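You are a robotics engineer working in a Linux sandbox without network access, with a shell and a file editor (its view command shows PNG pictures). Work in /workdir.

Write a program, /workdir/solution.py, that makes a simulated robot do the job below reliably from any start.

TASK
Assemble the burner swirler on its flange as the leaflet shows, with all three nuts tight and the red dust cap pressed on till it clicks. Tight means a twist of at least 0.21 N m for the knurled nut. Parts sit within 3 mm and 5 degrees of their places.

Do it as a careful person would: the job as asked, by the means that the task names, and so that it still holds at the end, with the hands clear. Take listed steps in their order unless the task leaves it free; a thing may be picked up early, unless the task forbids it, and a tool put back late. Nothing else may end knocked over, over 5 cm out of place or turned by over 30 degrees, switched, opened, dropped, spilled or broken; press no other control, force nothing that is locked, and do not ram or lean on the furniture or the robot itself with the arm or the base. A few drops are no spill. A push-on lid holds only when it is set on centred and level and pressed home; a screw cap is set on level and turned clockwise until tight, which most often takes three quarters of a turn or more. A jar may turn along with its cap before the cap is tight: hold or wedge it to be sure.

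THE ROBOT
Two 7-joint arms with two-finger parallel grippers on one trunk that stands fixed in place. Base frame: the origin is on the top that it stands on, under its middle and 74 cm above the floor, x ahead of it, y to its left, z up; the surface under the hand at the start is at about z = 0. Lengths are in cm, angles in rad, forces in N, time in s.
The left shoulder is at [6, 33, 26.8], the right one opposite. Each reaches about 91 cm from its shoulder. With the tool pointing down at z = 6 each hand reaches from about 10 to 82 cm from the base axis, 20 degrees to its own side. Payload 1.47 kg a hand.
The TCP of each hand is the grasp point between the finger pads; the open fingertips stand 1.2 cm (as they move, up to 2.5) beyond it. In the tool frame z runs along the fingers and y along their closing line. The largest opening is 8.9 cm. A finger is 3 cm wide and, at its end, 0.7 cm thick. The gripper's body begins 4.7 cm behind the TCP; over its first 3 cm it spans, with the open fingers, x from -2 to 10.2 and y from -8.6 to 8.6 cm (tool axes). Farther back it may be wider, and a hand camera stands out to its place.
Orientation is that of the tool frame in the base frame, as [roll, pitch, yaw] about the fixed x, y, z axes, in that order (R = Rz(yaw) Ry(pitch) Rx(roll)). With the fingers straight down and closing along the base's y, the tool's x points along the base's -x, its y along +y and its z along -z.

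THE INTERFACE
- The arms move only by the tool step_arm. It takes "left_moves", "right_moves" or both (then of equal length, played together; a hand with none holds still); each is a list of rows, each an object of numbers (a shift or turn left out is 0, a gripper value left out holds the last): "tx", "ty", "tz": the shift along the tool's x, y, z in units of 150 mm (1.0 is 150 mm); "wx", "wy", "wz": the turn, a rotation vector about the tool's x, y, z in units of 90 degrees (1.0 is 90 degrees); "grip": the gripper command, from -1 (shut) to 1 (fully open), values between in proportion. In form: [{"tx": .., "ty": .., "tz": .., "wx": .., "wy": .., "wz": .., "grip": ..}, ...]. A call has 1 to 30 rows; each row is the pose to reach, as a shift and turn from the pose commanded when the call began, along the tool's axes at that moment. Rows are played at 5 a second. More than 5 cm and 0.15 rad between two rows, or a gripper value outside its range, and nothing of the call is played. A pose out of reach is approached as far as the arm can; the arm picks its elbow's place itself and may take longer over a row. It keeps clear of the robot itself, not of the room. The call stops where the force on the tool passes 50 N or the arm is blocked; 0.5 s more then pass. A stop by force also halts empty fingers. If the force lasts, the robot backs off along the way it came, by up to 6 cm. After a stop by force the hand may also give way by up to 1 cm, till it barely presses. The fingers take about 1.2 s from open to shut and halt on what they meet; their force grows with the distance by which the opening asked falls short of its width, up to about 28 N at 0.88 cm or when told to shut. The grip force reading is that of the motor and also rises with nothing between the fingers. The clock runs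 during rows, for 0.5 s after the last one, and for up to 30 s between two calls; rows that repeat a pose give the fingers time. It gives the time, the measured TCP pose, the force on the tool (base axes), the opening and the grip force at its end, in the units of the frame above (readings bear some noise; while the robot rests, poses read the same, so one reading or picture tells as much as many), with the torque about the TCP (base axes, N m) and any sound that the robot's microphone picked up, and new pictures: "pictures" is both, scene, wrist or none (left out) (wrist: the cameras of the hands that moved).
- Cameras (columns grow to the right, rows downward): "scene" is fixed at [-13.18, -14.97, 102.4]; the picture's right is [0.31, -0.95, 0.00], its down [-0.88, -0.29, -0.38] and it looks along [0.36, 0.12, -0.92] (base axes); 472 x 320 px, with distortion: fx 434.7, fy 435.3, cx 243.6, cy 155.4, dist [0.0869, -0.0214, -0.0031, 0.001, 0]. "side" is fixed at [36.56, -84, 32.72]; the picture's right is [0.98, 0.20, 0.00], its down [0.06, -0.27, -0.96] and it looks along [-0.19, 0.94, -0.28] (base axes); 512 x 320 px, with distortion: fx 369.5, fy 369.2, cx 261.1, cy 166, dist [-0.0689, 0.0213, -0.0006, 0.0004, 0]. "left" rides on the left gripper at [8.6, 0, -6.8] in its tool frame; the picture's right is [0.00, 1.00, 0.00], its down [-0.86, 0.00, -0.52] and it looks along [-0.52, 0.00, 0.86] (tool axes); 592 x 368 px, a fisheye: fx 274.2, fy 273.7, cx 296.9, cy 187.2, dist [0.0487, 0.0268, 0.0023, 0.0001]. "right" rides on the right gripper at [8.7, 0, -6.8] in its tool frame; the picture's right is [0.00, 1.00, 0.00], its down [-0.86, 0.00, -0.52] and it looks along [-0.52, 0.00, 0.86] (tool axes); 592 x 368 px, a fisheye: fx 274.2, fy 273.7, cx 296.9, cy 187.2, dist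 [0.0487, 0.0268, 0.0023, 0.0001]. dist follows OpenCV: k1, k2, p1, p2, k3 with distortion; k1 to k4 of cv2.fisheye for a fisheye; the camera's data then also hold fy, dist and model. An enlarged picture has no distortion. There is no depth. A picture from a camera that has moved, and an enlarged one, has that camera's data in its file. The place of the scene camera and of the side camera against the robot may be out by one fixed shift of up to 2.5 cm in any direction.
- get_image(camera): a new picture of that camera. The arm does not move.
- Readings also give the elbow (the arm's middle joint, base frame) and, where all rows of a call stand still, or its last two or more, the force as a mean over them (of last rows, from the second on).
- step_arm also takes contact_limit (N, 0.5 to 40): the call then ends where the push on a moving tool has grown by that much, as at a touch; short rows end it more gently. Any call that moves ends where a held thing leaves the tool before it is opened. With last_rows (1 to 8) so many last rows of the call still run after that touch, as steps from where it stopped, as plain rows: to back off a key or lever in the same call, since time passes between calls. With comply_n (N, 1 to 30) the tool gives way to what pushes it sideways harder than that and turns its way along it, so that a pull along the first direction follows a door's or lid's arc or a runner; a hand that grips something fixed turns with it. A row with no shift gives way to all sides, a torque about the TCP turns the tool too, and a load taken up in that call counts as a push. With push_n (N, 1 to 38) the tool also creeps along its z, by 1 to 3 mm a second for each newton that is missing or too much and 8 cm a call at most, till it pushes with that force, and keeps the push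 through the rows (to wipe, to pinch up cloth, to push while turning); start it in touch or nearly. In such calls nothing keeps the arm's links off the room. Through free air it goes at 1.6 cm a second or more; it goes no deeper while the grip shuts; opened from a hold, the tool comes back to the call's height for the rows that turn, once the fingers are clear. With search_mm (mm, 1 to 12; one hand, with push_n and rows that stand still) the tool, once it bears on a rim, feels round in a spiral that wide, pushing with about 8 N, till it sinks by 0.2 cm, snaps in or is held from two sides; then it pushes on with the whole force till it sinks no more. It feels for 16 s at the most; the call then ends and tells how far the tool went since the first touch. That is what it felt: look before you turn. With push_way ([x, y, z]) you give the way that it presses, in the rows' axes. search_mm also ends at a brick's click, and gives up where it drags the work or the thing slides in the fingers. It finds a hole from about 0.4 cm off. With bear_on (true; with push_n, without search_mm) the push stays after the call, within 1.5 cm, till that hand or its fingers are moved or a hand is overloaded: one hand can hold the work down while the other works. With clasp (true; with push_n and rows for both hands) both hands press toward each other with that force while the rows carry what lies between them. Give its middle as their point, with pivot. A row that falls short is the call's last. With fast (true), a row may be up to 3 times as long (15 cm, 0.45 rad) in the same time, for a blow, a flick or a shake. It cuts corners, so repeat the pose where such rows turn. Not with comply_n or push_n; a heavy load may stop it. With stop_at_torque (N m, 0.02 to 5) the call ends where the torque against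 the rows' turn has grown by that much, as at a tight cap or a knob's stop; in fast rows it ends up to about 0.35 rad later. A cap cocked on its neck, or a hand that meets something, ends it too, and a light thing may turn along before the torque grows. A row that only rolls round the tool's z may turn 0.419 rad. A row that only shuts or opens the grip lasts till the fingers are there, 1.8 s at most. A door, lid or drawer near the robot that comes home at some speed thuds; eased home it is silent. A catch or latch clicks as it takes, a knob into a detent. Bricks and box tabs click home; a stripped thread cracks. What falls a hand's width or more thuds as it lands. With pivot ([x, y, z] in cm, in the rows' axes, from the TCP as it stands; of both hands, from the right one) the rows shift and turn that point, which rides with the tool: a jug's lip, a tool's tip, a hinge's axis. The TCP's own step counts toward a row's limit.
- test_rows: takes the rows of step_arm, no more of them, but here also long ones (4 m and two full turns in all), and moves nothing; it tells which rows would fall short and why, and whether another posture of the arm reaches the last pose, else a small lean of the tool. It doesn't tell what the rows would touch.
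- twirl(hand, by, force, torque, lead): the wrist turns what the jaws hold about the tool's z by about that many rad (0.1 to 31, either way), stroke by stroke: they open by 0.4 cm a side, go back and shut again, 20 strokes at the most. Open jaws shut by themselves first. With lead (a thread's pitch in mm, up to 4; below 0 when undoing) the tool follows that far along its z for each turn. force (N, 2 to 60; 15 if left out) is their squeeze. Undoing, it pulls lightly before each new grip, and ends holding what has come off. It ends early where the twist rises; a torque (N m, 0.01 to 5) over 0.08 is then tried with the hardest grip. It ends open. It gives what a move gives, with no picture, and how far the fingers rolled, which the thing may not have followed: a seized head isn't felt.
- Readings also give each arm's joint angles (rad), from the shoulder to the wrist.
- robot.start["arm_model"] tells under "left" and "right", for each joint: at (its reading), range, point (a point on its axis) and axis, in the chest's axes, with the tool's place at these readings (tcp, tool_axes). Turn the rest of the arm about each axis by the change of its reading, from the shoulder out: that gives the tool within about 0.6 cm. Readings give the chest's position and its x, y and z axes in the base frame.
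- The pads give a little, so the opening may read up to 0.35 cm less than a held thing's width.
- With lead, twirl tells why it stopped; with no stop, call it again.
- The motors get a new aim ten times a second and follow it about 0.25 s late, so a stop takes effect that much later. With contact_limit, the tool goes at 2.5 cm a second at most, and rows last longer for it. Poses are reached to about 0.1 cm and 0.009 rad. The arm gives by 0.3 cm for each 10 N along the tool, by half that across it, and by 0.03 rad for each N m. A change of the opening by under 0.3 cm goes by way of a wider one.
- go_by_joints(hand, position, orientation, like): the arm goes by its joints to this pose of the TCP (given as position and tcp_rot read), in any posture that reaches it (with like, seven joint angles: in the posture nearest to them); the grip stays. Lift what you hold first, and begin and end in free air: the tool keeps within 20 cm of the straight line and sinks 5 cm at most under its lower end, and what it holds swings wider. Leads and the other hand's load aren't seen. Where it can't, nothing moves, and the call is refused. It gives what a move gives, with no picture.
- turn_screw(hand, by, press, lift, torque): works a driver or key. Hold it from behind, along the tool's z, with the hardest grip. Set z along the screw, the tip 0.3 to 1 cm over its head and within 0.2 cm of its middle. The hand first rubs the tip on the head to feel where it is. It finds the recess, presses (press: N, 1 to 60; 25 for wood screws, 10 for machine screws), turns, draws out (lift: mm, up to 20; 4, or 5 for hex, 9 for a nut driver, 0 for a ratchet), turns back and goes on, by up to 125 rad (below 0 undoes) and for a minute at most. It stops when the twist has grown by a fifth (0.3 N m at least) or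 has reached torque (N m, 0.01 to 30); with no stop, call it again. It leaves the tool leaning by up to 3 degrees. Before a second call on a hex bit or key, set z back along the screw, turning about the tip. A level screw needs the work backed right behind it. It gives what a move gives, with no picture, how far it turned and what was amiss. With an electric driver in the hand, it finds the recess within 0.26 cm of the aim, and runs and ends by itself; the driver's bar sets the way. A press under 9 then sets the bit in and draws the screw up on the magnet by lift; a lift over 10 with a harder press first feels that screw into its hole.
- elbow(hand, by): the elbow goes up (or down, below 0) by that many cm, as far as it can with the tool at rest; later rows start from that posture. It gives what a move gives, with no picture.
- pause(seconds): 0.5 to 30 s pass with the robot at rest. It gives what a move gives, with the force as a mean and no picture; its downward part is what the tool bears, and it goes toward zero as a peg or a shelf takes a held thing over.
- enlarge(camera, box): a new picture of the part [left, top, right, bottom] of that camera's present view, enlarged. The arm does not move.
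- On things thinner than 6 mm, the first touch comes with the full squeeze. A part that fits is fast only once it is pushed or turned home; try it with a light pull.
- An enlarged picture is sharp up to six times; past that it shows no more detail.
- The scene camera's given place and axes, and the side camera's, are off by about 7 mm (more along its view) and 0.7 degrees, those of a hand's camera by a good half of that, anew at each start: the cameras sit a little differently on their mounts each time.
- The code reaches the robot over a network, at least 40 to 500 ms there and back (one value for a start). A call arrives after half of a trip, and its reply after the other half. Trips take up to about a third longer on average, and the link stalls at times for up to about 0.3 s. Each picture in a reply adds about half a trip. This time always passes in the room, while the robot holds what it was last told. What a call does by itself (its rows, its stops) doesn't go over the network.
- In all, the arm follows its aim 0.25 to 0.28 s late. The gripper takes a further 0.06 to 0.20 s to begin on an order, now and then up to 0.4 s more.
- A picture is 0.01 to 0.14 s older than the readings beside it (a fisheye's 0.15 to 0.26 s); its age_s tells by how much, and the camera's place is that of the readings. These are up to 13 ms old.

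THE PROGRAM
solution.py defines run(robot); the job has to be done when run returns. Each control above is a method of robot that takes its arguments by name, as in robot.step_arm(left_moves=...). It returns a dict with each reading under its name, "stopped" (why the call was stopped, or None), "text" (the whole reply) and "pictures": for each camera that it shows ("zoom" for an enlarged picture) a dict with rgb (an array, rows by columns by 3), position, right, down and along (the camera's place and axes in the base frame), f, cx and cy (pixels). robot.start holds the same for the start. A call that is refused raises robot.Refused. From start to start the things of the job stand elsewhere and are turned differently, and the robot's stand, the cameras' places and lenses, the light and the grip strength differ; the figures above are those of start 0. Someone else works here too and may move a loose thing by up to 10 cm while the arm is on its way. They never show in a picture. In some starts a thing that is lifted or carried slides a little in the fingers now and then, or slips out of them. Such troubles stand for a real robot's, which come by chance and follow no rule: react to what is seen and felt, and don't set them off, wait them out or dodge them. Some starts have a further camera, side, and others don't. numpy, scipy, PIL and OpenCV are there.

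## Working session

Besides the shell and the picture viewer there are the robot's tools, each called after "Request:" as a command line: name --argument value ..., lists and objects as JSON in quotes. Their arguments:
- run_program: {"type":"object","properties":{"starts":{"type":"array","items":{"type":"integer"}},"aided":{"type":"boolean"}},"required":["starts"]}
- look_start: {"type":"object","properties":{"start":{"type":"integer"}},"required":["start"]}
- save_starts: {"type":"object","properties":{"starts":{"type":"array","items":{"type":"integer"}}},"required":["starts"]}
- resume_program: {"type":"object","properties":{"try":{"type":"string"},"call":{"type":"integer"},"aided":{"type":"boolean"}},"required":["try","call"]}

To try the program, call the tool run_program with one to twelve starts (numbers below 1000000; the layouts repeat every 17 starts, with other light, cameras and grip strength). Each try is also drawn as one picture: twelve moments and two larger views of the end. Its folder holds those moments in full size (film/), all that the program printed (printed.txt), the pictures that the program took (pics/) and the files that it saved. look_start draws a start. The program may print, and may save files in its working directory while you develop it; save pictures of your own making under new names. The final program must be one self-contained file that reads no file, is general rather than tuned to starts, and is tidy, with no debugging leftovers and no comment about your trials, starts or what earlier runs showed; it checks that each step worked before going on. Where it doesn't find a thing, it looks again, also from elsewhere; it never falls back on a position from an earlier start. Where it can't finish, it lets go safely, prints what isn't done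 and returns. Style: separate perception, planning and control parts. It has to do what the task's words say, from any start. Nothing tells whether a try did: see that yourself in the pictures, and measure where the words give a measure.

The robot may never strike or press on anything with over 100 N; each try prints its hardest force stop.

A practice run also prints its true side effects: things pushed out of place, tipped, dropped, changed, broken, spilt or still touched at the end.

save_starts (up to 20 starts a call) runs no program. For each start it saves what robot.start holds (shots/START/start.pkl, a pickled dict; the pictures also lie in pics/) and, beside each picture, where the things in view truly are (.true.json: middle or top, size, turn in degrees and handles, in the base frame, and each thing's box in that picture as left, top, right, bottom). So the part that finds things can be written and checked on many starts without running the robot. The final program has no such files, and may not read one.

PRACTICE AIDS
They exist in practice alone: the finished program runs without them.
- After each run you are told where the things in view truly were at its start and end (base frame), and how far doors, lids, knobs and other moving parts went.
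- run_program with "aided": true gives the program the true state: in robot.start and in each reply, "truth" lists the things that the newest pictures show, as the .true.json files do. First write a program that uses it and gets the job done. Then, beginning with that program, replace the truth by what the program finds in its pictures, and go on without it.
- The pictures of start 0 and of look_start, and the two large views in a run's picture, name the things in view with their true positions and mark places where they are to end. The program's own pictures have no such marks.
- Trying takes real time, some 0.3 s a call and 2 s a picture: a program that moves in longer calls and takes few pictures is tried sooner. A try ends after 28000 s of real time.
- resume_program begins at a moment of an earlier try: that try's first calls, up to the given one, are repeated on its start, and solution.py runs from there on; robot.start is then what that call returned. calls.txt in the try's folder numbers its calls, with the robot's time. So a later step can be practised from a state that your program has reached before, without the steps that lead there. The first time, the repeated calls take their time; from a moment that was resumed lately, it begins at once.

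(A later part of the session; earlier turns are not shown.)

```bash
cd /workdir; ls; ls dev runs; cat solution.py
```

```text
dev
layouts.txt
pics
runs
shots
solution.py
start0
tmp
dev:
__pycache__
base.py
exp.py
geo.py
kin.py
sheet.py

runs:
002_start0
003_start15
004_start15
005_start15
006_start15
007_start15
008_start15
009_start15
import sys; sys.path.insert(0,'/workdir/dev')
from exp import *
def run(robot):
    b=X(robot)
    try:
        h='right'
        S=pol(8,FY+np.pi/2+4*np.pi/3)
        for i in range(2):
            r=b.take(robot.twirl(hand=h,by=31,force=15,torque=0.25,lead=1.25)); b.say(h,'twirl',r); print(r['text'][-250:])
            b.wait(h); b.look(h,[*S,6],4,'nut')
            if r['stopped']: break
        b.rel(h,[*S,16],b.pose(h)[1])
        b.go(h,[47.6,-11.9,12],0); c=b.find(h,'nut',[47.6,-11.9])
        z=b.pick(h,c,0,0.45,2.75,1.6)
        S=pol(8,FY+np.pi/2+2*np.pi/3)
        y0=np.radians(170)
        b.put(h,S,y0,z+6.0,1.8,tag='nut',lim=4)
        for i in range(14):
            rows=[dict(wz=0.41*(k+1)/(np.pi/2),tz=0.125*0.41*(k+1)/6.283/15) for k in range(8)]
            r=b.take(robot.step_arm(right_moves=rows,stop_at_torque=0.1)); b.say(h,'turn',r)
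            if r['stopped']: break
            b.g(h,3.5)
            p,R=b.pose(h); w=wrap(y0-np.arctan2(R[1,0],R[0,0])-np.pi)+np.pi
            r=b.take(robot.step_arm(right_moves=[dict(wz=-w*(k+1)/8/(np.pi/2)) for k in range(8)])); b.say(h,'back',r)
            b.g(h,0)
        b.wait(h); b.look(h,[*S,6],4,'nut')
        for i in range(3):
            rows=[dict(wz=0.03*(k+1)/(np.pi/2)) for k in range(20)]
            r=b.take(robot.step_arm(right_moves=rows,stop_at_torque=0.1)); b.say(h,'tight',r); b.wait(h)
        b.g(h,3.5)
    finally: b.save()
```

```bash
cd /workdir; cat dev/base.py dev/exp.py dev/kin.py
```

```text
import numpy as np, cv2, pickle, time
from scipy.spatial.transform import Rotation as Rot
np.set_printoptions(precision=3, suppress=True, linewidth=160)
def down(yaw, tilt=0.0):
    """tool x (camera side) points along heading yaw; tilt>0 turns the camera's view toward vertical"""
    c,s=np.cos(yaw),np.sin(yaw)
    R=np.array([[c,s,0],[s,-c,0],[0,0,-1.0]])
    return R@Rot.from_rotvec([0,tilt,0]).as_matrix()
class Bot:
    def __init__(s, robot):
        s.r=robot; s.last=robot.start; s.cmd={}
        for h in ('left','right'): s.cmd[h]=s.pose(h)
        s.log=[]
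    def pose(s,h):
        return np.array(s.last[h+'_position'],float), Rot.from_euler('xyz',s.last[h+'_tcp_rot']).as_matrix()
    def rows(s,h,p,R,step=4.5,rstep=0.14,grip=None,n=None):
        p0,R0=s.cmd[h]
        d=R0.T@(np.array(p,float)-p0); w=Rot.from_matrix(R0.T@R).as_rotvec()
        n=n or max(1,int(np.ceil(max(np.linalg.norm(d)/step,np.linalg.norm(w)/rstep))))
        out=[]
        for i in range(1,n+1):
            a=d*i/n/15; b=w*i/n/(np.pi/2)
            row=dict(tx=a[0],ty=a[1],tz=a[2],wx=b[0],wy=b[1],wz=b[2])
            if grip is not None: row['grip']=grip
            out.append({k:float(v) for k,v in row.items()})
        return out
    def take(s,r):
        if 'left_position' in r: s.last=r
        return r
    def move(s,h,p,R=None,step=4.5,grip=None,n=None,**kw):
        if R is None: R=s.cmd[h][1]
        p=np.array(p,float)
        rows=s.rows(h,p,R,step,grip=grip,n=n)
        if len(rows)>30:
            p0,R0=s.cmd[h]
            s.move(h,(p0+p)/2,R0@Rot.from_rotvec(Rot.from_matrix(R0.T@R).as_rotvec()/2).as_matrix(),step,grip,**kw)
            return s.move(h,p,R,step,grip,**kw)
        r=s.take(s.r.step_arm(**{h+'_moves':rows},**kw))
        pm,Rm=s.pose(h)
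        if r['stopped'] or np.linalg.norm(pm-p)>0.5: s.cmd[h]=(pm,Rm)
        else: s.cmd[h]=(p,R)
        return r
    def joints(s,h,p,R,like=None):
        kw={} if like is None else {'like':[float(x) for x in like]}
        r=s.take(s.r.go_by_joints(hand=h,position=[float(x) for x in p],orientation=[float(x) for x in Rot.from_matrix(R).as_euler('xyz')],**kw))
        s.cmd[h]=s.pose(h)
        return r
    def test(s,h,p,R):
        return s.r.test_rows(**{h+'_moves':s.rows(h,p,R,n=1)})
    def grip(s,h,g,**kw):
        return s.take(s.r.step_arm(**{h+'_moves':[{'grip':float(g)}]},**kw))
    def pic(s,c,tag=''):
        r=s.r.get_image(camera=c); p=r['pictures'][c]
        s.log.append(dict(tag=tag,cam=c,pic=p,last={k:v for k,v in s.last.items() if k not in('pictures',)},truth=r.get('truth')))
        return p
    def zoom(s,c,box,tag=''):
        r=s.r.enlarge(camera=c,box=[int(round(b)) for b in box]); p=r['pictures']['zoom']
        s.log.append(dict(tag=tag,cam=c,pic=p,box=box,last={k:v for k,v in s.last.items() if k not in('pictures',)},truth=r.get('truth')))
        return p
    def look(s,h,P,rad,tag=''):
        p,R=s.pose(h)
        c=R.T@(np.array(P)-p)-CAMP
        c=CAMR.T@c
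        uv=fish(c[None])[0]; half=max(50,274*rad/np.linalg.norm(c))
        b=np.array([uv[0]-half,uv[1]-half,uv[0]+half,uv[1]+half])
        b=np.clip(b,0,[592,368,592,368])
        return s.zoom(h,b,tag)
    def save(s,name='log.pkl'):
        pickle.dump(s.log,open(name,'wb'))
CAMP=np.array([8.65,0,-6.8]); CAMR=np.array([[0,1,0],[-0.8562,0,-0.5166],[-0.5166,0,0.8562]]).T
def fish(c):
    r=np.hypot(c[:,0],c[:,1])+1e-12; th=np.arctan2(r,c[:,2]); k=[0.0487,0.0268,0.0023,0.0001]
    td=th*(1+k[0]*th**2+k[1]*th**4+k[2]*th**6+k[3]*th**8)
    return np.stack([274.2*td*c[:,0]/r+296.9,273.7*td*c[:,1]/r+187.2],1)
def view_pose(P,yaw,dist,tilt=0.0):
    R=down(yaw,tilt)
    return np.array(P)-R@(CAMP+CAMR[:,2]*dist),R
from geo import *
from kin import Kin
def tip(w): return 1.2+np.sqrt(5.5**2-(3.5465-(8.9-w)*.49)**2)-4.204
def G(w): return w/4.45-1
PROF=dict(nut=([(.46,0),(.85,0),(.85,.55),(1.36,.55),(1.36,1.6),(.46,1.6)],[3,4,5],[3]),
 cap=([(0,0),(2.55,0),(2.55,1.5),(0,1.5)],[1,2],[1]))
class X(Bot):
    def __init__(s,robot):
        super().__init__(robot); s.k={h:Kin(robot.start['arm_model'][h]) for h in('left','right')} if 'arm_model' in robot.start else None
        if s.k is None:
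            m=pickle.load(open('/workdir/shots/15/start.pkl','rb'))['arm_model']; s.k={h:Kin(m[h]) for h in m}
    def say(s,h,tag,r):
        print(f"{tag:10s} t={r['clock']} p={r[h+'_position']} rot={r[h+'_tcp_rot']} F={r[h+'_force']} M={r[h+'_moment']} w={r[h+'_opening']} gf={r[h+'_finger_force']}",r['stopped'],[ (k,v) for k,v in r.items() if not k.startswith(('left','right','chest','clock','text','stopped','pictures','truth'))],flush=True)
    def go(s,h,p,yaw):
        sg=1 if h=='right' else -1; az=np.arctan2(p[1]+33*sg,p[0]-6); w=(az-yaw+np.pi)%(2*np.pi)-np.pi
        q=s.k[h].ik(np.array(p,float),down(yaw),[sg*az,0,0,2.3,0,.8,sg*w],np.array([1,1,.1,1,1,1,1]))
        r=s.joints(h,p,down(yaw),q); s.say(h,'go',r)
    def rel(s,h,p,R=None,step=4.5,tag='move',**kw):
        if R is None: R=s.cmd[h][1]
        s.cmd[h]=s.pose(h); r=s.move(h,p,R,step,**kw); s.cmd[h]=(np.array(p,float),R); s.say(h,tag,r); return r
    def servo(s,h,p,R):
        for i in range(3):
            s.rel(h,p,R,tag='servo')
            if np.linalg.norm(s.pose(h)[0]-p)<0.025: break
    def g(s,h,w): s.say(h,'grip',s.grip(h,max(-1,G(w))))
    def wait(s,h): s.say(h,'pause',s.take(s.r.pause(seconds=0.5)))
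    def find(s,h,kind,c):
        s.wait(h); s.look(h,[c[0],c[1],1],4,kind); v=V(s.log[-1],'tcp'); pr,wh,sil=PROF[kind]
        def model(x):
            o=np.array([x[0],x[1],0]); P,T,m=rev_edges(pr,wh,v.cam(CAL15[h])[0]-o,48,sil); return [(v,CAL15[h],P+o,T,m)]
        x,r=fit(model,c,(40,30,20,10,6,4,3)); print('found',kind,x,np.median(abs(r[0]))); return x
    def pick(s,h,c,yaw,ztip,w,extra=1.4,up=16):
        s.g(h,w+extra); s.go(h,[c[0],c[1],12],yaw); z=ztip+tip(w)
        s.servo(h,np.array([c[0],c[1],z]),down(yaw)); s.g(h,0); s.rel(h,[c[0],c[1],up],down(yaw)); return z
    def put(s,h,c,yaw,z,pre,lim=6,up=18,tag=''):
        s.go(h,[c[0],c[1],up],yaw); s.servo(h,np.array([c[0],c[1],z+pre]),down(yaw))
        s.wait(h); s.look(h,[c[0],c[1],z-2],5,'held'+tag)
        print('   want z',z); s.rel(h,[c[0],c[1],z-.3],down(yaw),step=.3,tag='insert',contact_limit=lim); s.wait(h)
    def leave(s,h,w,up=18):
        s.g(h,w); p,R=s.pose(h); s.rel(h,[p[0],p[1],up])
F=np.array([35.21,16.26]); FY=np.radians(-74.45)
def pol(r,a): return F+r*np.array([np.cos(a),np.sin(a)])
def wrap(a): return (a+np.pi)%(2*np.pi)-np.pi
from base import *
def rotm(a,t):
    a=np.asarray(a); K=np.array([[0,-a[2],a[1]],[a[2],0,-a[0]],[-a[1],a[0],0]])
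    return np.eye(3)+np.sin(t)*K+(1-np.cos(t))*K@K
class Kin:
    def __init__(s,m,chest=np.array([0,0,26.8])):
        s.at=np.array(m['at']); s.rng=np.array(m['range']); s.pt=np.array(m['point'])+chest
        s.ax=np.array(m['axis']); s.ax/=np.linalg.norm(s.ax,axis=1,keepdims=True)
        s.tcp=np.array(m['tcp'])+chest; s.R0=np.array(m['tool_axes']).T
    def fk(s,q):
        R=np.eye(3); t=np.zeros(3); P=[];A=[]
        for i in range(7):
            P.append(R@s.pt[i]+t); A.append(R@s.ax[i])
            Ri=rotm(s.ax[i],q[i]-s.at[i]); t=R@(s.pt[i]-Ri@s.pt[i])+t; R=R@Ri
        return R@s.tcp+t,R@s.R0,np.array(P),np.array(A)
    def ik(s,p,R,q0,w=np.ones(7)):
        q=np.array(q0,float)
        for it in range(100):
            pp,RR,P,A=s.fk(q)
            e=np.r_[(p-pp)/30,Rot.from_matrix(R@RR.T).as_rotvec()]
            if np.linalg.norm(e)<1e-4: return q
            J=np.vstack([np.cross(A,pp-P).T/30,A.T])*w
            d=w*(J.T@np.linalg.solve(J@J.T+1e-3*np.eye(6),e)); d*=min(1,0.3/np.abs(d).max())
            q=np.clip(q+d,s.rng[:,0],s.rng[:,1])
        return None
```

```bash
cd /workdir; cat dev/geo.py; cat runs/009_start15/printed.txt | cut -c1-400 | tail -80
```

```text
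from base import *
from scipy.optimize import least_squares
from scipy.ndimage import map_coordinates, gaussian_filter
def orth(C):
    u,_,vt=np.linalg.svd(C); return u@vt
class V:
    def __init__(s,e,src='pic'):
        p=e['pic']; s.e=e; s.h=e['cam']; s.p=p
        s.pos=np.array(p['position'],float); s.C=orth(np.stack([p['right'],p['down'],p['along']],1))
        if src=='tcp':
            R=Rot.from_euler('xyz',e['last'][s.h+'_tcp_rot']).as_matrix()
            s.pos=np.array(e['last'][s.h+'_position'])+R@CAMP; s.C=R@orth(CAMR)
        s.rgb=p['rgb']; s.g=gaussian_filter(s.rgb.astype(float),(0.8,0.8,0))
        s.fish=p.get('model')=='fisheye'
    def cam(s,cal):
        return s.pos+s.C@cal[:3], s.C@Rot.from_rotvec(cal[3:6]).as_matrix()
    def proj(s,P,cal=np.zeros(6)):
        o,C=s.cam(cal); c=(np.atleast_2d(P)-o)@C
        if s.fish: return fish(c)
        if s.p.get('model')=='radial':
            return cv2.projectPoints(c,np.zeros(3),np.zeros(3),np.array([[s.p['f'],0,s.p['cx']],[0,s.p['fy'],s.p['cy']],[0,0,1]]),np.array(s.p['dist']))[0][:,0]
        return s.p['f']*c[:,:2]/c[:,2:]+[s.p['cx'],s.p['cy']]
    def rect(s,c,half,z,res=0.025,yaw=0,cal=np.zeros(6)):
        a=np.arange(-half,half,res); X,Y=np.meshgrid(a,-a)
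        cs,sn=np.cos(yaw),np.sin(yaw)
        P=np.stack([c[0]+cs*X-sn*Y,c[1]+sn*X+cs*Y,X*0+z],-1).reshape(-1,3)
        uv=s.proj(P,cal).reshape(*X.shape,2).astype(np.float32)
        return cv2.remap(s.rgb,uv[...,0],uv[...,1],cv2.INTER_CUBIC)
def load(run,tag=None,src='pic'):
    import glob
    L=pickle.load(open(glob.glob(f'/workdir/runs/{run:03d}_*/log.pkl')[0],'rb'))
    return [V(e,src) for e in L if tag is None or e['tag']==tag]
def grid(im,half,res):
    im=im.copy()
    for k in range(-int(half),int(half)+1):
        q=int(round((k+half)/res))
        cv2.line(im,(q,0),(q,8 if k else im.shape[0]),(255,255,0),1); cv2.line(im,(0,q),(8 if k else im.shape[0],q),(255,255,0),1)
    return im
def circle(c,r,n=48):
    a=np.linspace(0,2*np.pi,n,endpoint=False); d=np.stack([np.cos(a),np.sin(a),0*a],1)
    return np.array(c)+r*d, np.stack([-d[:,1],d[:,0],0*a],1), d
def find_edges(v,uv,nn,rng,step=0.5):
    t=np.arange(-rng-1,rng+1.01,step)
    Q=(uv[:,None]+nn[:,None]*t[None,:,None]).astype(np.float32)
    I=np.stack([map_coordinates(v.g[...,k],[Q[...,1],Q[...,0]],order=1,cval=np.nan) for k in range(3)],-1)
    G=np.linalg.norm(I[:,2:]-I[:,:-2],axis=2)/(2*step); t=t[1:-1]
    G=np.nan_to_num(G)
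    pk=(G[:,1:-1]>=G[:,:-2])&(G[:,1:-1]>=G[:,2:])
    S=G[:,1:-1]*pk*np.exp(-0.5*(t[1:-1]/rng)**2)
    k=S.argmax(1)+1; i=np.arange(len(uv))
    a,b,c=G[i,k-1],G[i,k],G[i,k+1]
    off=t[k]+step*0.5*(a-c)/np.minimum(a-2*b+c,-1e-6)
    ok=(S.max(1)>1.5)
    return off,ok,b
def fit(model,x0,rngs=(12,8,5,3,2,2),prior=None,free=None):
    """model(x)-> list of (view,cal,P,T,mask)"""
    x=np.array(x0,float); free=np.arange(len(x)) if free is None else np.array(free)
    for rng in rngs:
        obs=[]
        for v,cal,P,T,m in model(x):
            uv=v.proj(P,cal); tt=v.proj(P+0.01*T,cal)-uv; tt/=np.linalg.norm(tt,axis=1,keepdims=True)+1e-9
            nn=np.stack([-tt[:,1],tt[:,0]],1)
            off,ok,g=find_edges(v,uv,nn,rng)
            obs.append((uv+nn*off[:,None],nn,ok&m))
        def res(y,split=False):
            z=x.copy(); z[free]=y
            r=[((v.proj(P,cal)-q)*nn).sum(1)[ok] for (v,cal,P,T,m),(q,nn,ok) in zip(model(z),obs)]
            if split: return r
            return np.concatenate(r+([prior(z)] if prior else []))
        s=least_squares(res,x[free],loss='cauchy',f_scale=max(0.4,rng/5),diff_step=None,max_nfev=12,x_scale='jac')
        x[free]=s.x
    return x,res(s.x,True)
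def draw(model,x,k=1):
    ims=[]
    for v,cal,P,T,m in model(x):
        im=cv2.resize(np.clip(255*(v.rgb/255.)**0.7,0,255).astype(np.uint8),None,fx=k,fy=k,interpolation=cv2.INTER_CUBIC)[:,:,::-1].copy()
        for u in (v.proj(P[m],cal)+0.5)*k-0.5:
            if np.all(np.abs(u)<1e4): cv2.circle(im,(int(u[0]*16),int(u[1]*16)),12,(0,0,255),-1,cv2.LINE_AA,4)
        ims.append(im)
    return ims
def inside(prof,P):
    r=np.hypot(P[...,0],P[...,1]); z=P[...,2]; ins=np.zeros(r.shape,bool)
    for (r0,z0),(r1,z1) in zip(prof,np.roll(prof,-1,0)):
        if z0!=z1: ins^=((z0>z)!=(z1>z))&(r<r0+(z-z0)*(r1-r0)/(z1-z0))
    return ins
def rev_edges(prof,which,cam,n=48,sil=()):
    """prof: closed ccw polygon in (r,z); circles at vertices `which`, outlines of faces `sil`"""
    prof=np.array(prof,float); Ps=[];Ts=[]
    for i in which:
        P,T,D=circle([0,0,prof[i,1]],prof[i,0],n); Ps.append(P);Ts.append(T)
    az=np.arctan2(cam[1],cam[0]); d=np.hypot(cam[0],cam[1])
    for i in sil:
        (r0,z0),(r1,z1)=prof[i],prof[(i+1)%len(prof)]
        c=np.clip((r0+(cam[2]-z0)*(r1-r0)/(z1-z0))/d,-1,1); t=np.linspace(.1,.9,8)[:,None]
        for sg in (1,-1):
            a=az+sg*np.arccos(c); A=np.array([r0*np.cos(a),r0*np.sin(a),z0]);B=np.array([r1*np.cos(a),r1*np.sin(a),z1])
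            Ps.append(A+t*(B-A)); Ts.append(np.tile((B-A)/np.linalg.norm(B-A),(8,1)))
    P=np.vstack(Ps);T=np.vstack(Ts)
    u=cam-P; u/=np.linalg.norm(u,axis=1,keepdims=True)
    Q=P[:,None]+u[:,None]*np.array([.03,.08,.15,.3,.5,.75,1,1.3,1.6,2,2.5,3,3.5,4,5,6])[None,:,None]
    return P,T,~inside(prof,Q).any(1)
CAL15={'left':np.array([-0.002,-0.507,0.103,0.003,0.004,0.002]),'right':np.array([-0.515,0.294,0.036,0.005,-0.003,0.009])}
-0.169, 0.74, 0.19]
right_elbow: [16.14, -24.0, 53.62]
chest position: [-0.01, -0.01, 26.8]
chest axes: [[1.0, 0.0, 0.0], [0.0, 1.0, 0.0], [0.0, 0.0, 1.0]]
fingers rolled: 13.666
strokes: 7
stopped: the twist at the wrist rose to the torque asked for
pause      t=472.6 p=[33.21, 8.51, 8.76] rot=[-3.131, -0.005, 0.918] F=[-0.7, 0.0, -0.2] M=[-0.01, 0.03, -0.01] w=4.21 gf=0.0 None []
move       t=474.2 p=[33.04, 8.51, 16.09] rot=[-3.131, -0.007, 0.918] F=[0.2, 0.1, 0.0] M=[0.01, -0.02, 0.01] w=4.21 gf=0.1 None []
go         t=475.8 p=[47.6, -12.0, 11.95] rot=[3.141, 0.002, 0.002] F=[-0.3, 0.3, 0.4] M=[-0.01, 0.0, -0.02] w=4.21 gf=0.1 None []
pause      t=477.0 p=[47.63, -11.91, 12.05] rot=[3.141, 0.002, 0.0] F=[-1.1, -0.6, 1.4] M=[0.03, -0.02, 0.0] w=4.21 gf=0.1 None []
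found nut [ 47.544 -11.591] 1.45397899952919
grip       t=479.0 p=[47.63, -11.91, 12.05] rot=[3.141, 0.002, 0.0] F=[1.1, 1.1, 0.4] M=[-0.01, 0.01, -0.02] w=4.33 gf=0.1 None []
go         t=479.9 p=[47.54, -11.58, 12.05] rot=[3.141, 0.002, 0.0] F=[-0.3, 0.4, 0.4] M=[0.0, -0.03, -0.02] w=4.33 gf=0.1 None []
servo      t=481.2 p=[47.66, -11.71, 2.96] rot=[3.141, 0.004, 0.0] F=[0.1, -0.2, 0.6] M=[-0.01, 0.01, 0.03] w=4.33 gf=0.1 None []
servo      t=482.2 p=[47.54, -11.58, 2.95] rot=[3.14, -0.007, 0.0] F=[-0.2, 0.9, 0.2] M=[0.0, 0.01, 0.0] w=4.33 gf=0.1 None []
servo      t=483.1 p=[47.52, -11.57, 2.81] rot=[3.141, 0.002, 0.0] F=[-0.3, -0.3, 0.2] M=[0.0, 0.01, -0.01] w=4.33 gf=0.0 None []
grip       t=485.1 p=[47.54, -11.58, 2.83] rot=[3.141, 0.002, 0.0] F=[0.5, -0.3, -0.7] M=[0.02, 0.02, 0.02] w=2.78 gf=21.8 None []
move       t=486.5 p=[47.29, -11.58, 15.93] rot=[3.14, 0.003, 0.0] F=[-0.5, 0.1, -0.3] M=[0.03, -0.02, -0.02] w=2.78 gf=21.8 None []
go         t=489.9 p=[29.53, 21.85, 18.04] rot=[3.138, 0.002, 2.967] F=[-0.2, -0.2, -1.4] M=[0.0, 0.0, -0.01] w=2.78 gf=21.9 None []
servo      t=491.9 p=[29.52, 21.86, 10.54] rot=[-3.141, -0.005, 2.965] F=[-0.1, 0.4, -1.2] M=[-0.01, 0.01, -0.01] w=2.78 gf=21.5 None []
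servo      t=492.8 p=[29.53, 21.95, 10.74] rot=[3.141, 0.004, 2.965] F=[-0.5, -0.5, -0.5] M=[-0.01, -0.01, 0.0] w=2.78 gf=22.1 None []
servo      t=493.9 p=[29.47, 21.9, 10.68] rot=[-3.14, -0.005, 2.974] F=[0.0, 0.6, -1.6] M=[0.0, -0.02, -0.05] w=2.78 gf=22.4 None []
pause      t=495.1 p=[29.47, 21.9, 10.67] rot=[-3.14, -0.005, 2.974] F=[-1.0, -0.1, 0.3] M=[-0.02, -0.01, -0.01] w=2.78 gf=21.8 None []
   want z 8.920112804829657
insert     t=497.7 p=[29.49, 21.85, 9.23] rot=[3.141, 0.004, 2.965] F=[0.0, 0.8, 0.5] M=[0.06, -0.02, -0.01] w=2.78 gf=21.8 stopped in row 7 (right hand): the force on the tool changed by as much as was asked; the commanded pose now lies on the row's line, as far along as the tool got []
pause      t=498.9 p=[29.49, 21.84, 9.23] rot=[3.14, 0.004, 2.965] F=[0.6, 3.3, -0.4] M=[0.01, 0.01, -0.04] w=2.78 gf=22.4 None []
turn       t=501.2 p=[29.44, 21.85, 9.16] rot=[3.141, -0.002, -0.321] F=[0.7, 4.6, -3.4] M=[0.14, -0.02, 0.02] w=2.78 gf=21.8 None []
grip       t=503.6 p=[29.44, 21.85, 9.25] rot=[3.141, -0.002, -0.316] F=[-0.1, 0.1, -0.2] M=[-0.01, 0.0, 0.03] w=3.47 gf=0.1 None []
back       t=505.9 p=[29.47, 21.71, 9.26] rot=[3.142, 0.007, 2.969] F=[-0.3, 0.2, 0.0] M=[0.0, 0.01, 0.0] w=3.47 gf=0.1 None []
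grip       t=507.2 p=[29.44, 21.82, 9.3] rot=[3.138, 0.007, 2.966] F=[0.0, 1.6, 1.3] M=[0.03, 0.01, 0.01] w=2.79 gf=22.6 None []
turn       t=509.6 p=[29.47, 21.83, 9.21] rot=[3.142, -0.002, -0.312] F=[0.7, 1.5, 0.1] M=[0.0, 0.03, -0.05] w=2.79 gf=22.0 None []
grip       t=510.7 p=[29.47, 21.81, 9.19] rot=[3.14, -0.002, -0.31] F=[-0.3, 0.0, -0.8] M=[-0.02, 0.01, 0.01] w=3.46 gf=0.1 None []
back       t=513.0 p=[29.33, 21.74, 9.19] rot=[-3.136, 0.009, 2.97] F=[-0.3, -0.1, -0.3] M=[-0.01, -0.02, 0.02] w=3.46 gf=0.1 None []
grip       t=514.4 p=[29.35, 21.86, 9.19] rot=[-3.138, 0.0, 2.967] F=[1.4, 2.7, 0.4] M=[0.07, -0.02, -0.02] w=2.75 gf=21.6 None []
turn       t=516.7 p=[29.54, 21.79, 9.14] rot=[-3.14, -0.007, -0.312] F=[4.3, 4.8, 0.0] M=[-0.07, 0.03, 0.03] w=2.75 gf=21.8 None []
grip       t=518.5 p=[29.54, 21.79, 9.13] rot=[3.142, -0.005, -0.311] F=[0.0, 0.1, -0.5] M=[-0.03, -0.01, 0.0] w=3.47 gf=0.1 None []
back       t=520.8 p=[29.4, 21.76, 9.09] rot=[-3.138, 0.003, 2.971] F=[-0.3, -0.1, -0.1] M=[0.04, 0.01, -0.01] w=3.47 gf=0.2 None []
grip       t=522.1 p=[29.4, 21.84, 9.13] rot=[-3.14, 0.003, 2.967] F=[0.3, 3.1, 0.0] M=[0.06, 0.02, 0.01] w=2.79 gf=22.2 None []
turn       t=524.5 p=[29.5, 21.81, 9.05] rot=[-3.14, -0.004, -0.312] F=[1.3, 3.8, 0.0] M=[-0.05, 0.0, -0.03] w=2.79 gf=21.7 None []
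grip       t=526.1 p=[29.48, 21.72, 9.06] rot=[-3.14, -0.004, -0.312] F=[-0.6, 0.4, -0.5] M=[0.03, 0.01, 0.02] w=3.49 gf=0.1 None []
back       t=528.5 p=[29.37, 21.74, 9.06] rot=[-3.14, 0.005, 2.965] F=[-0.3, -0.3, 0.0] M=[0.05, -0.03, 0.0] w=3.49 gf=0.1 None []
grip       t=529.8 p=[29.46, 21.84, 9.1] rot=[3.141, 0.005, 2.965] F=[0.8, 2.4, -0.2] M=[0.04, -0.03, -0.01] w=2.81 gf=22.6 None []
turn       t=532.2 p=[29.44, 21.84, 9.02] rot=[3.141, 0.0, -0.319] F=[-0.7, 3.1, 0.1] M=[0.13, -0.04, 0.0] w=2.81 gf=21.9 None []
grip       t=533.5 p=[29.45, 21.72, 8.9] rot=[3.141, 0.0, -0.319] F=[-0.3, -0.1, 0.1] M=[0.01, -0.01, 0.01] w=3.53 gf=0.0 None []
back       t=535.8 p=[29.46, 21.79, 8.99] rot=[3.139, 0.002, 2.972] F=[0.5, -0.5, 0.5] M=[0.02, 0.04, -0.02] w=3.53 gf=0.1 None []
grip       t=537.2 p=[29.46, 21.82, 8.98] rot=[3.14, 0.0, 2.969] F=[0.4, 0.6, -0.2] M=[0.0, 0.01, 0.04] w=2.75 gf=22.3 None []
turn       t=539.7 p=[29.44, 21.83, 8.92] rot=[-3.14, 0.0, -0.312] F=[1.3, 2.7, -0.8] M=[0.1, -0.05, -0.01] w=2.75 gf=22.2 None []
grip       t=540.8 p=[29.45, 21.7, 8.9] rot=[-3.14, 0.0, -0.312] F=[0.4, -0.1, 0.5] M=[0.01, -0.01, -0.03] w=3.48 gf=0.1 None []
back       t=543.1 p=[29.42, 21.71, 8.86] rot=[3.142, 0.005, 2.976] F=[0.2, 0.5, -0.9] M=[-0.01, 0.0, 0.0] w=3.48 gf=0.1 None []
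grip       t=544.5 p=[29.44, 21.82, 8.85] rot=[3.138, 0.005, 2.967] F=[-0.3, 3.8, 0.2] M=[0.04, 0.0, -0.04] w=2.79 gf=22.0 None []
turn       t=546.9 p=[29.44, 21.81, 8.79] rot=[-3.14, -0.002, -0.311] F=[1.1, 5.2, -0.6] M=[-0.1, 0.03, 0.04] w=2.79 gf=21.8 None []
grip       t=549.0 p=[29.44, 21.82, 8.79] rot=[-3.141, -0.002, -0.312] F=[-0.2, -0.1, -0.5] M=[-0.03, 0.03, 0.0] w=3.47 gf=0.1 None []
back       t=551.3 p=[29.37, 21.73, 8.88] rot=[3.142, 0.007, 2.972] F=[-0.3, -0.6, 0.1] M=[-0.05, -0.06, -0.03] w=3.47 gf=0.0 None []
grip       t=552.7 p=[29.41, 21.81, 8.88] rot=[3.138, 0.005, 2.969] F=[1.5, 2.6, 0.2] M=[0.05, -0.03, 0.0] w=2.8 gf=21.9 None []
turn       t=555.0 p=[29.5, 21.81, 8.81] rot=[-3.14, -0.004, -0.318] F=[1.8, 3.8, -0.9] M=[-0.06, 0.06, 0.01] w=2.8 gf=22.0 None []
grip       t=557.1 p=[29.51, 21.81, 8.81] rot=[3.141, -0.004, -0.32] F=[0.4, 0.4, -0.4] M=[0.0, -0.02, 0.02] w=3.47 gf=0.0 None []
back       t=559.4 p=[29.43, 21.73, 8.83] rot=[-3.14, 0.004, 2.976] F=[-1.2, 0.0, 1.3] M=[-0.01, 0.03, 0.01] w=3.47 gf=0.1 None []
grip       t=560.8 p=[29.45, 21.83, 8.85] rot=[3.142, 0.005, 2.976] F=[-0.4, 2.7, 0.7] M=[0.07, -0.05, 0.02] w=2.77 gf=21.8 None []
turn       t=563.1 p=[29.44, 21.81, 8.79] rot=[-3.14, 0.002, -0.314] F=[-0.5, 1.0, 2.7] M=[0.17, 0.02, 0.0] w=2.77 gf=21.8 None []
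grip       t=564.8 p=[29.41, 21.77, 8.61] rot=[3.136, -0.003, -0.305] F=[0.3, 0.5, -0.1] M=[0.02, -0.01, -0.03] w=3.5 gf=0.0 None []
back       t=567.1 p=[29.36, 21.85, 8.67] rot=[3.14, 0.007, 2.969] F=[1.3, 0.7, -0.4] M=[-0.02, -0.04, 0.0] w=3.5 gf=0.1 None []
grip       t=568.6 p=[29.46, 21.83, 8.66] rot=[3.14, 0.007, 2.963] F=[0.7, 0.7, 0.2] M=[-0.01, -0.01, 0.01] w=2.81 gf=22.1 None []
turn       t=571.0 p=[29.45, 21.81, 8.59] rot=[-3.138, -0.003, -0.321] F=[1.4, 2.7, 0.2] M=[-0.01, 0.02, 0.04] w=2.81 gf=21.9 None []
grip       t=572.5 p=[29.45, 21.81, 8.58] rot=[-3.14, -0.003, -0.325] F=[0.2, -0.2, 0.2] M=[-0.01, -0.03, -0.02] w=3.54 gf=0.1 None []
back       t=574.9 p=[29.47, 21.68, 8.58] rot=[3.14, 0.005, 2.981] F=[1.1, -0.1, -0.4] M=[0.01, -0.01, 0.0] w=3.54 gf=0.0 None []
grip       t=576.2 p=[29.48, 21.81, 8.59] rot=[3.138, 0.005, 2.977] F=[-0.1, 3.0, -0.8] M=[0.04, 0.02, 0.0] w=2.76 gf=22.2 None []
turn       t=578.5 p=[29.41, 21.81, 8.53] rot=[-3.142, -0.002, -0.307] F=[1.2, 3.0, 0.3] M=[-0.03, 0.04, 0.04] w=2.76 gf=22.0 None []
grip       t=580.6 p=[29.41, 21.82, 8.53] rot=[-3.142, -0.002, -0.307] F=[0.7, -0.6, 0.0] M=[-0.02, -0.02, 0.0] w=3.49 gf=0.0 None []
back       t=583.1 p=[29.4, 21.81, 8.56] rot=[3.14, 0.002, 2.974] F=[1.3, 1.3, -0.8] M=[-0.03, 0.03, 0.03] w=3.49 gf=0.0 None []
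grip       t=584.4 p=[29.4, 21.81, 8.54] rot=[3.14, 0.002, 2.972] F=[-0.5, 0.3, 0.9] M=[-0.01, -0.03, 0.03] w=2.73 gf=21.5 None []
turn       t=586.3 p=[29.43, 21.78, 8.49] rot=[3.138, 0.002, 1.164] F=[-0.8, -1.4, 1.0] M=[-0.1, -0.09, -0.14] w=2.73 gf=22.0 stopped in row 6 (right hand): the torque grew by the amount asked; the commanded pose is now the measured one []
pause      t=587.5 p=[29.43, 21.78, 8.49] rot=[3.138, 0.002, 1.169] F=[-1.1, -2.8, 0.0] M=[-0.04, -0.1, -0.1] w=2.73 gf=21.8 None []
tight      t=588.9 p=[29.43, 21.79, 8.49] rot=[3.138, 0.002, 1.157] F=[-0.4, 0.2, 0.0] M=[-0.01, -0.07, -0.09] w=2.73 gf=21.6 stopped in row 2 (right hand): the torque grew by the amount asked; the commanded pose is now the measured one []
pause      t=590.1 p=[29.43, 21.79, 8.49] rot=[3.138, 0.002, 1.161] F=[-0.9, -0.5, 0.3] M=[0.02, 0.06, -0.06] w=2.73 gf=21.5 None []
tight      t=591.2 p=[29.44, 21.79, 8.49] rot=[3.14, 0.002, 1.15] F=[-1.1, -0.2, -0.3] M=[0.0, 0.02, -0.1] w=2.73 gf=21.5 stopped in row 2 (right hand): the torque grew by the amount asked; the commanded pose is now the measured one []
pause      t=592.4 p=[29.44, 21.79, 8.49] rot=[3.14, 0.0, 1.154] F=[1.0, -0.5, -0.4] M=[0.04, 0.04, -0.09] w=2.73 gf=22.1 None []
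tight      t=593.5 p=[29.44, 21.79, 8.49] rot=[3.14, 0.0, 1.143] F=[0.3, -0.2, -0.4] M=[0.01, 0.02, -0.15] w=2.73 gf=21.8 stopped in row 2 (right hand): the torque grew by the amount asked; the commanded pose is now the measured one []
pause      t=594.7 p=[29.44, 21.79, 8.49] rot=[-3.142, 0.0, 1.147] F=[-0.2, -0.6, 0.1] M=[0.02, 0.0, -0.04] w=2.73 gf=22.1 None []
grip       t=596.4 p=[29.44, 21.79, 8.49] rot=[-3.142, 0.0, 1.147] F=[0.4, -0.3, 0.1] M=[-0.02, -0.01, -0.02] w=3.48 gf=0.1 None []
```

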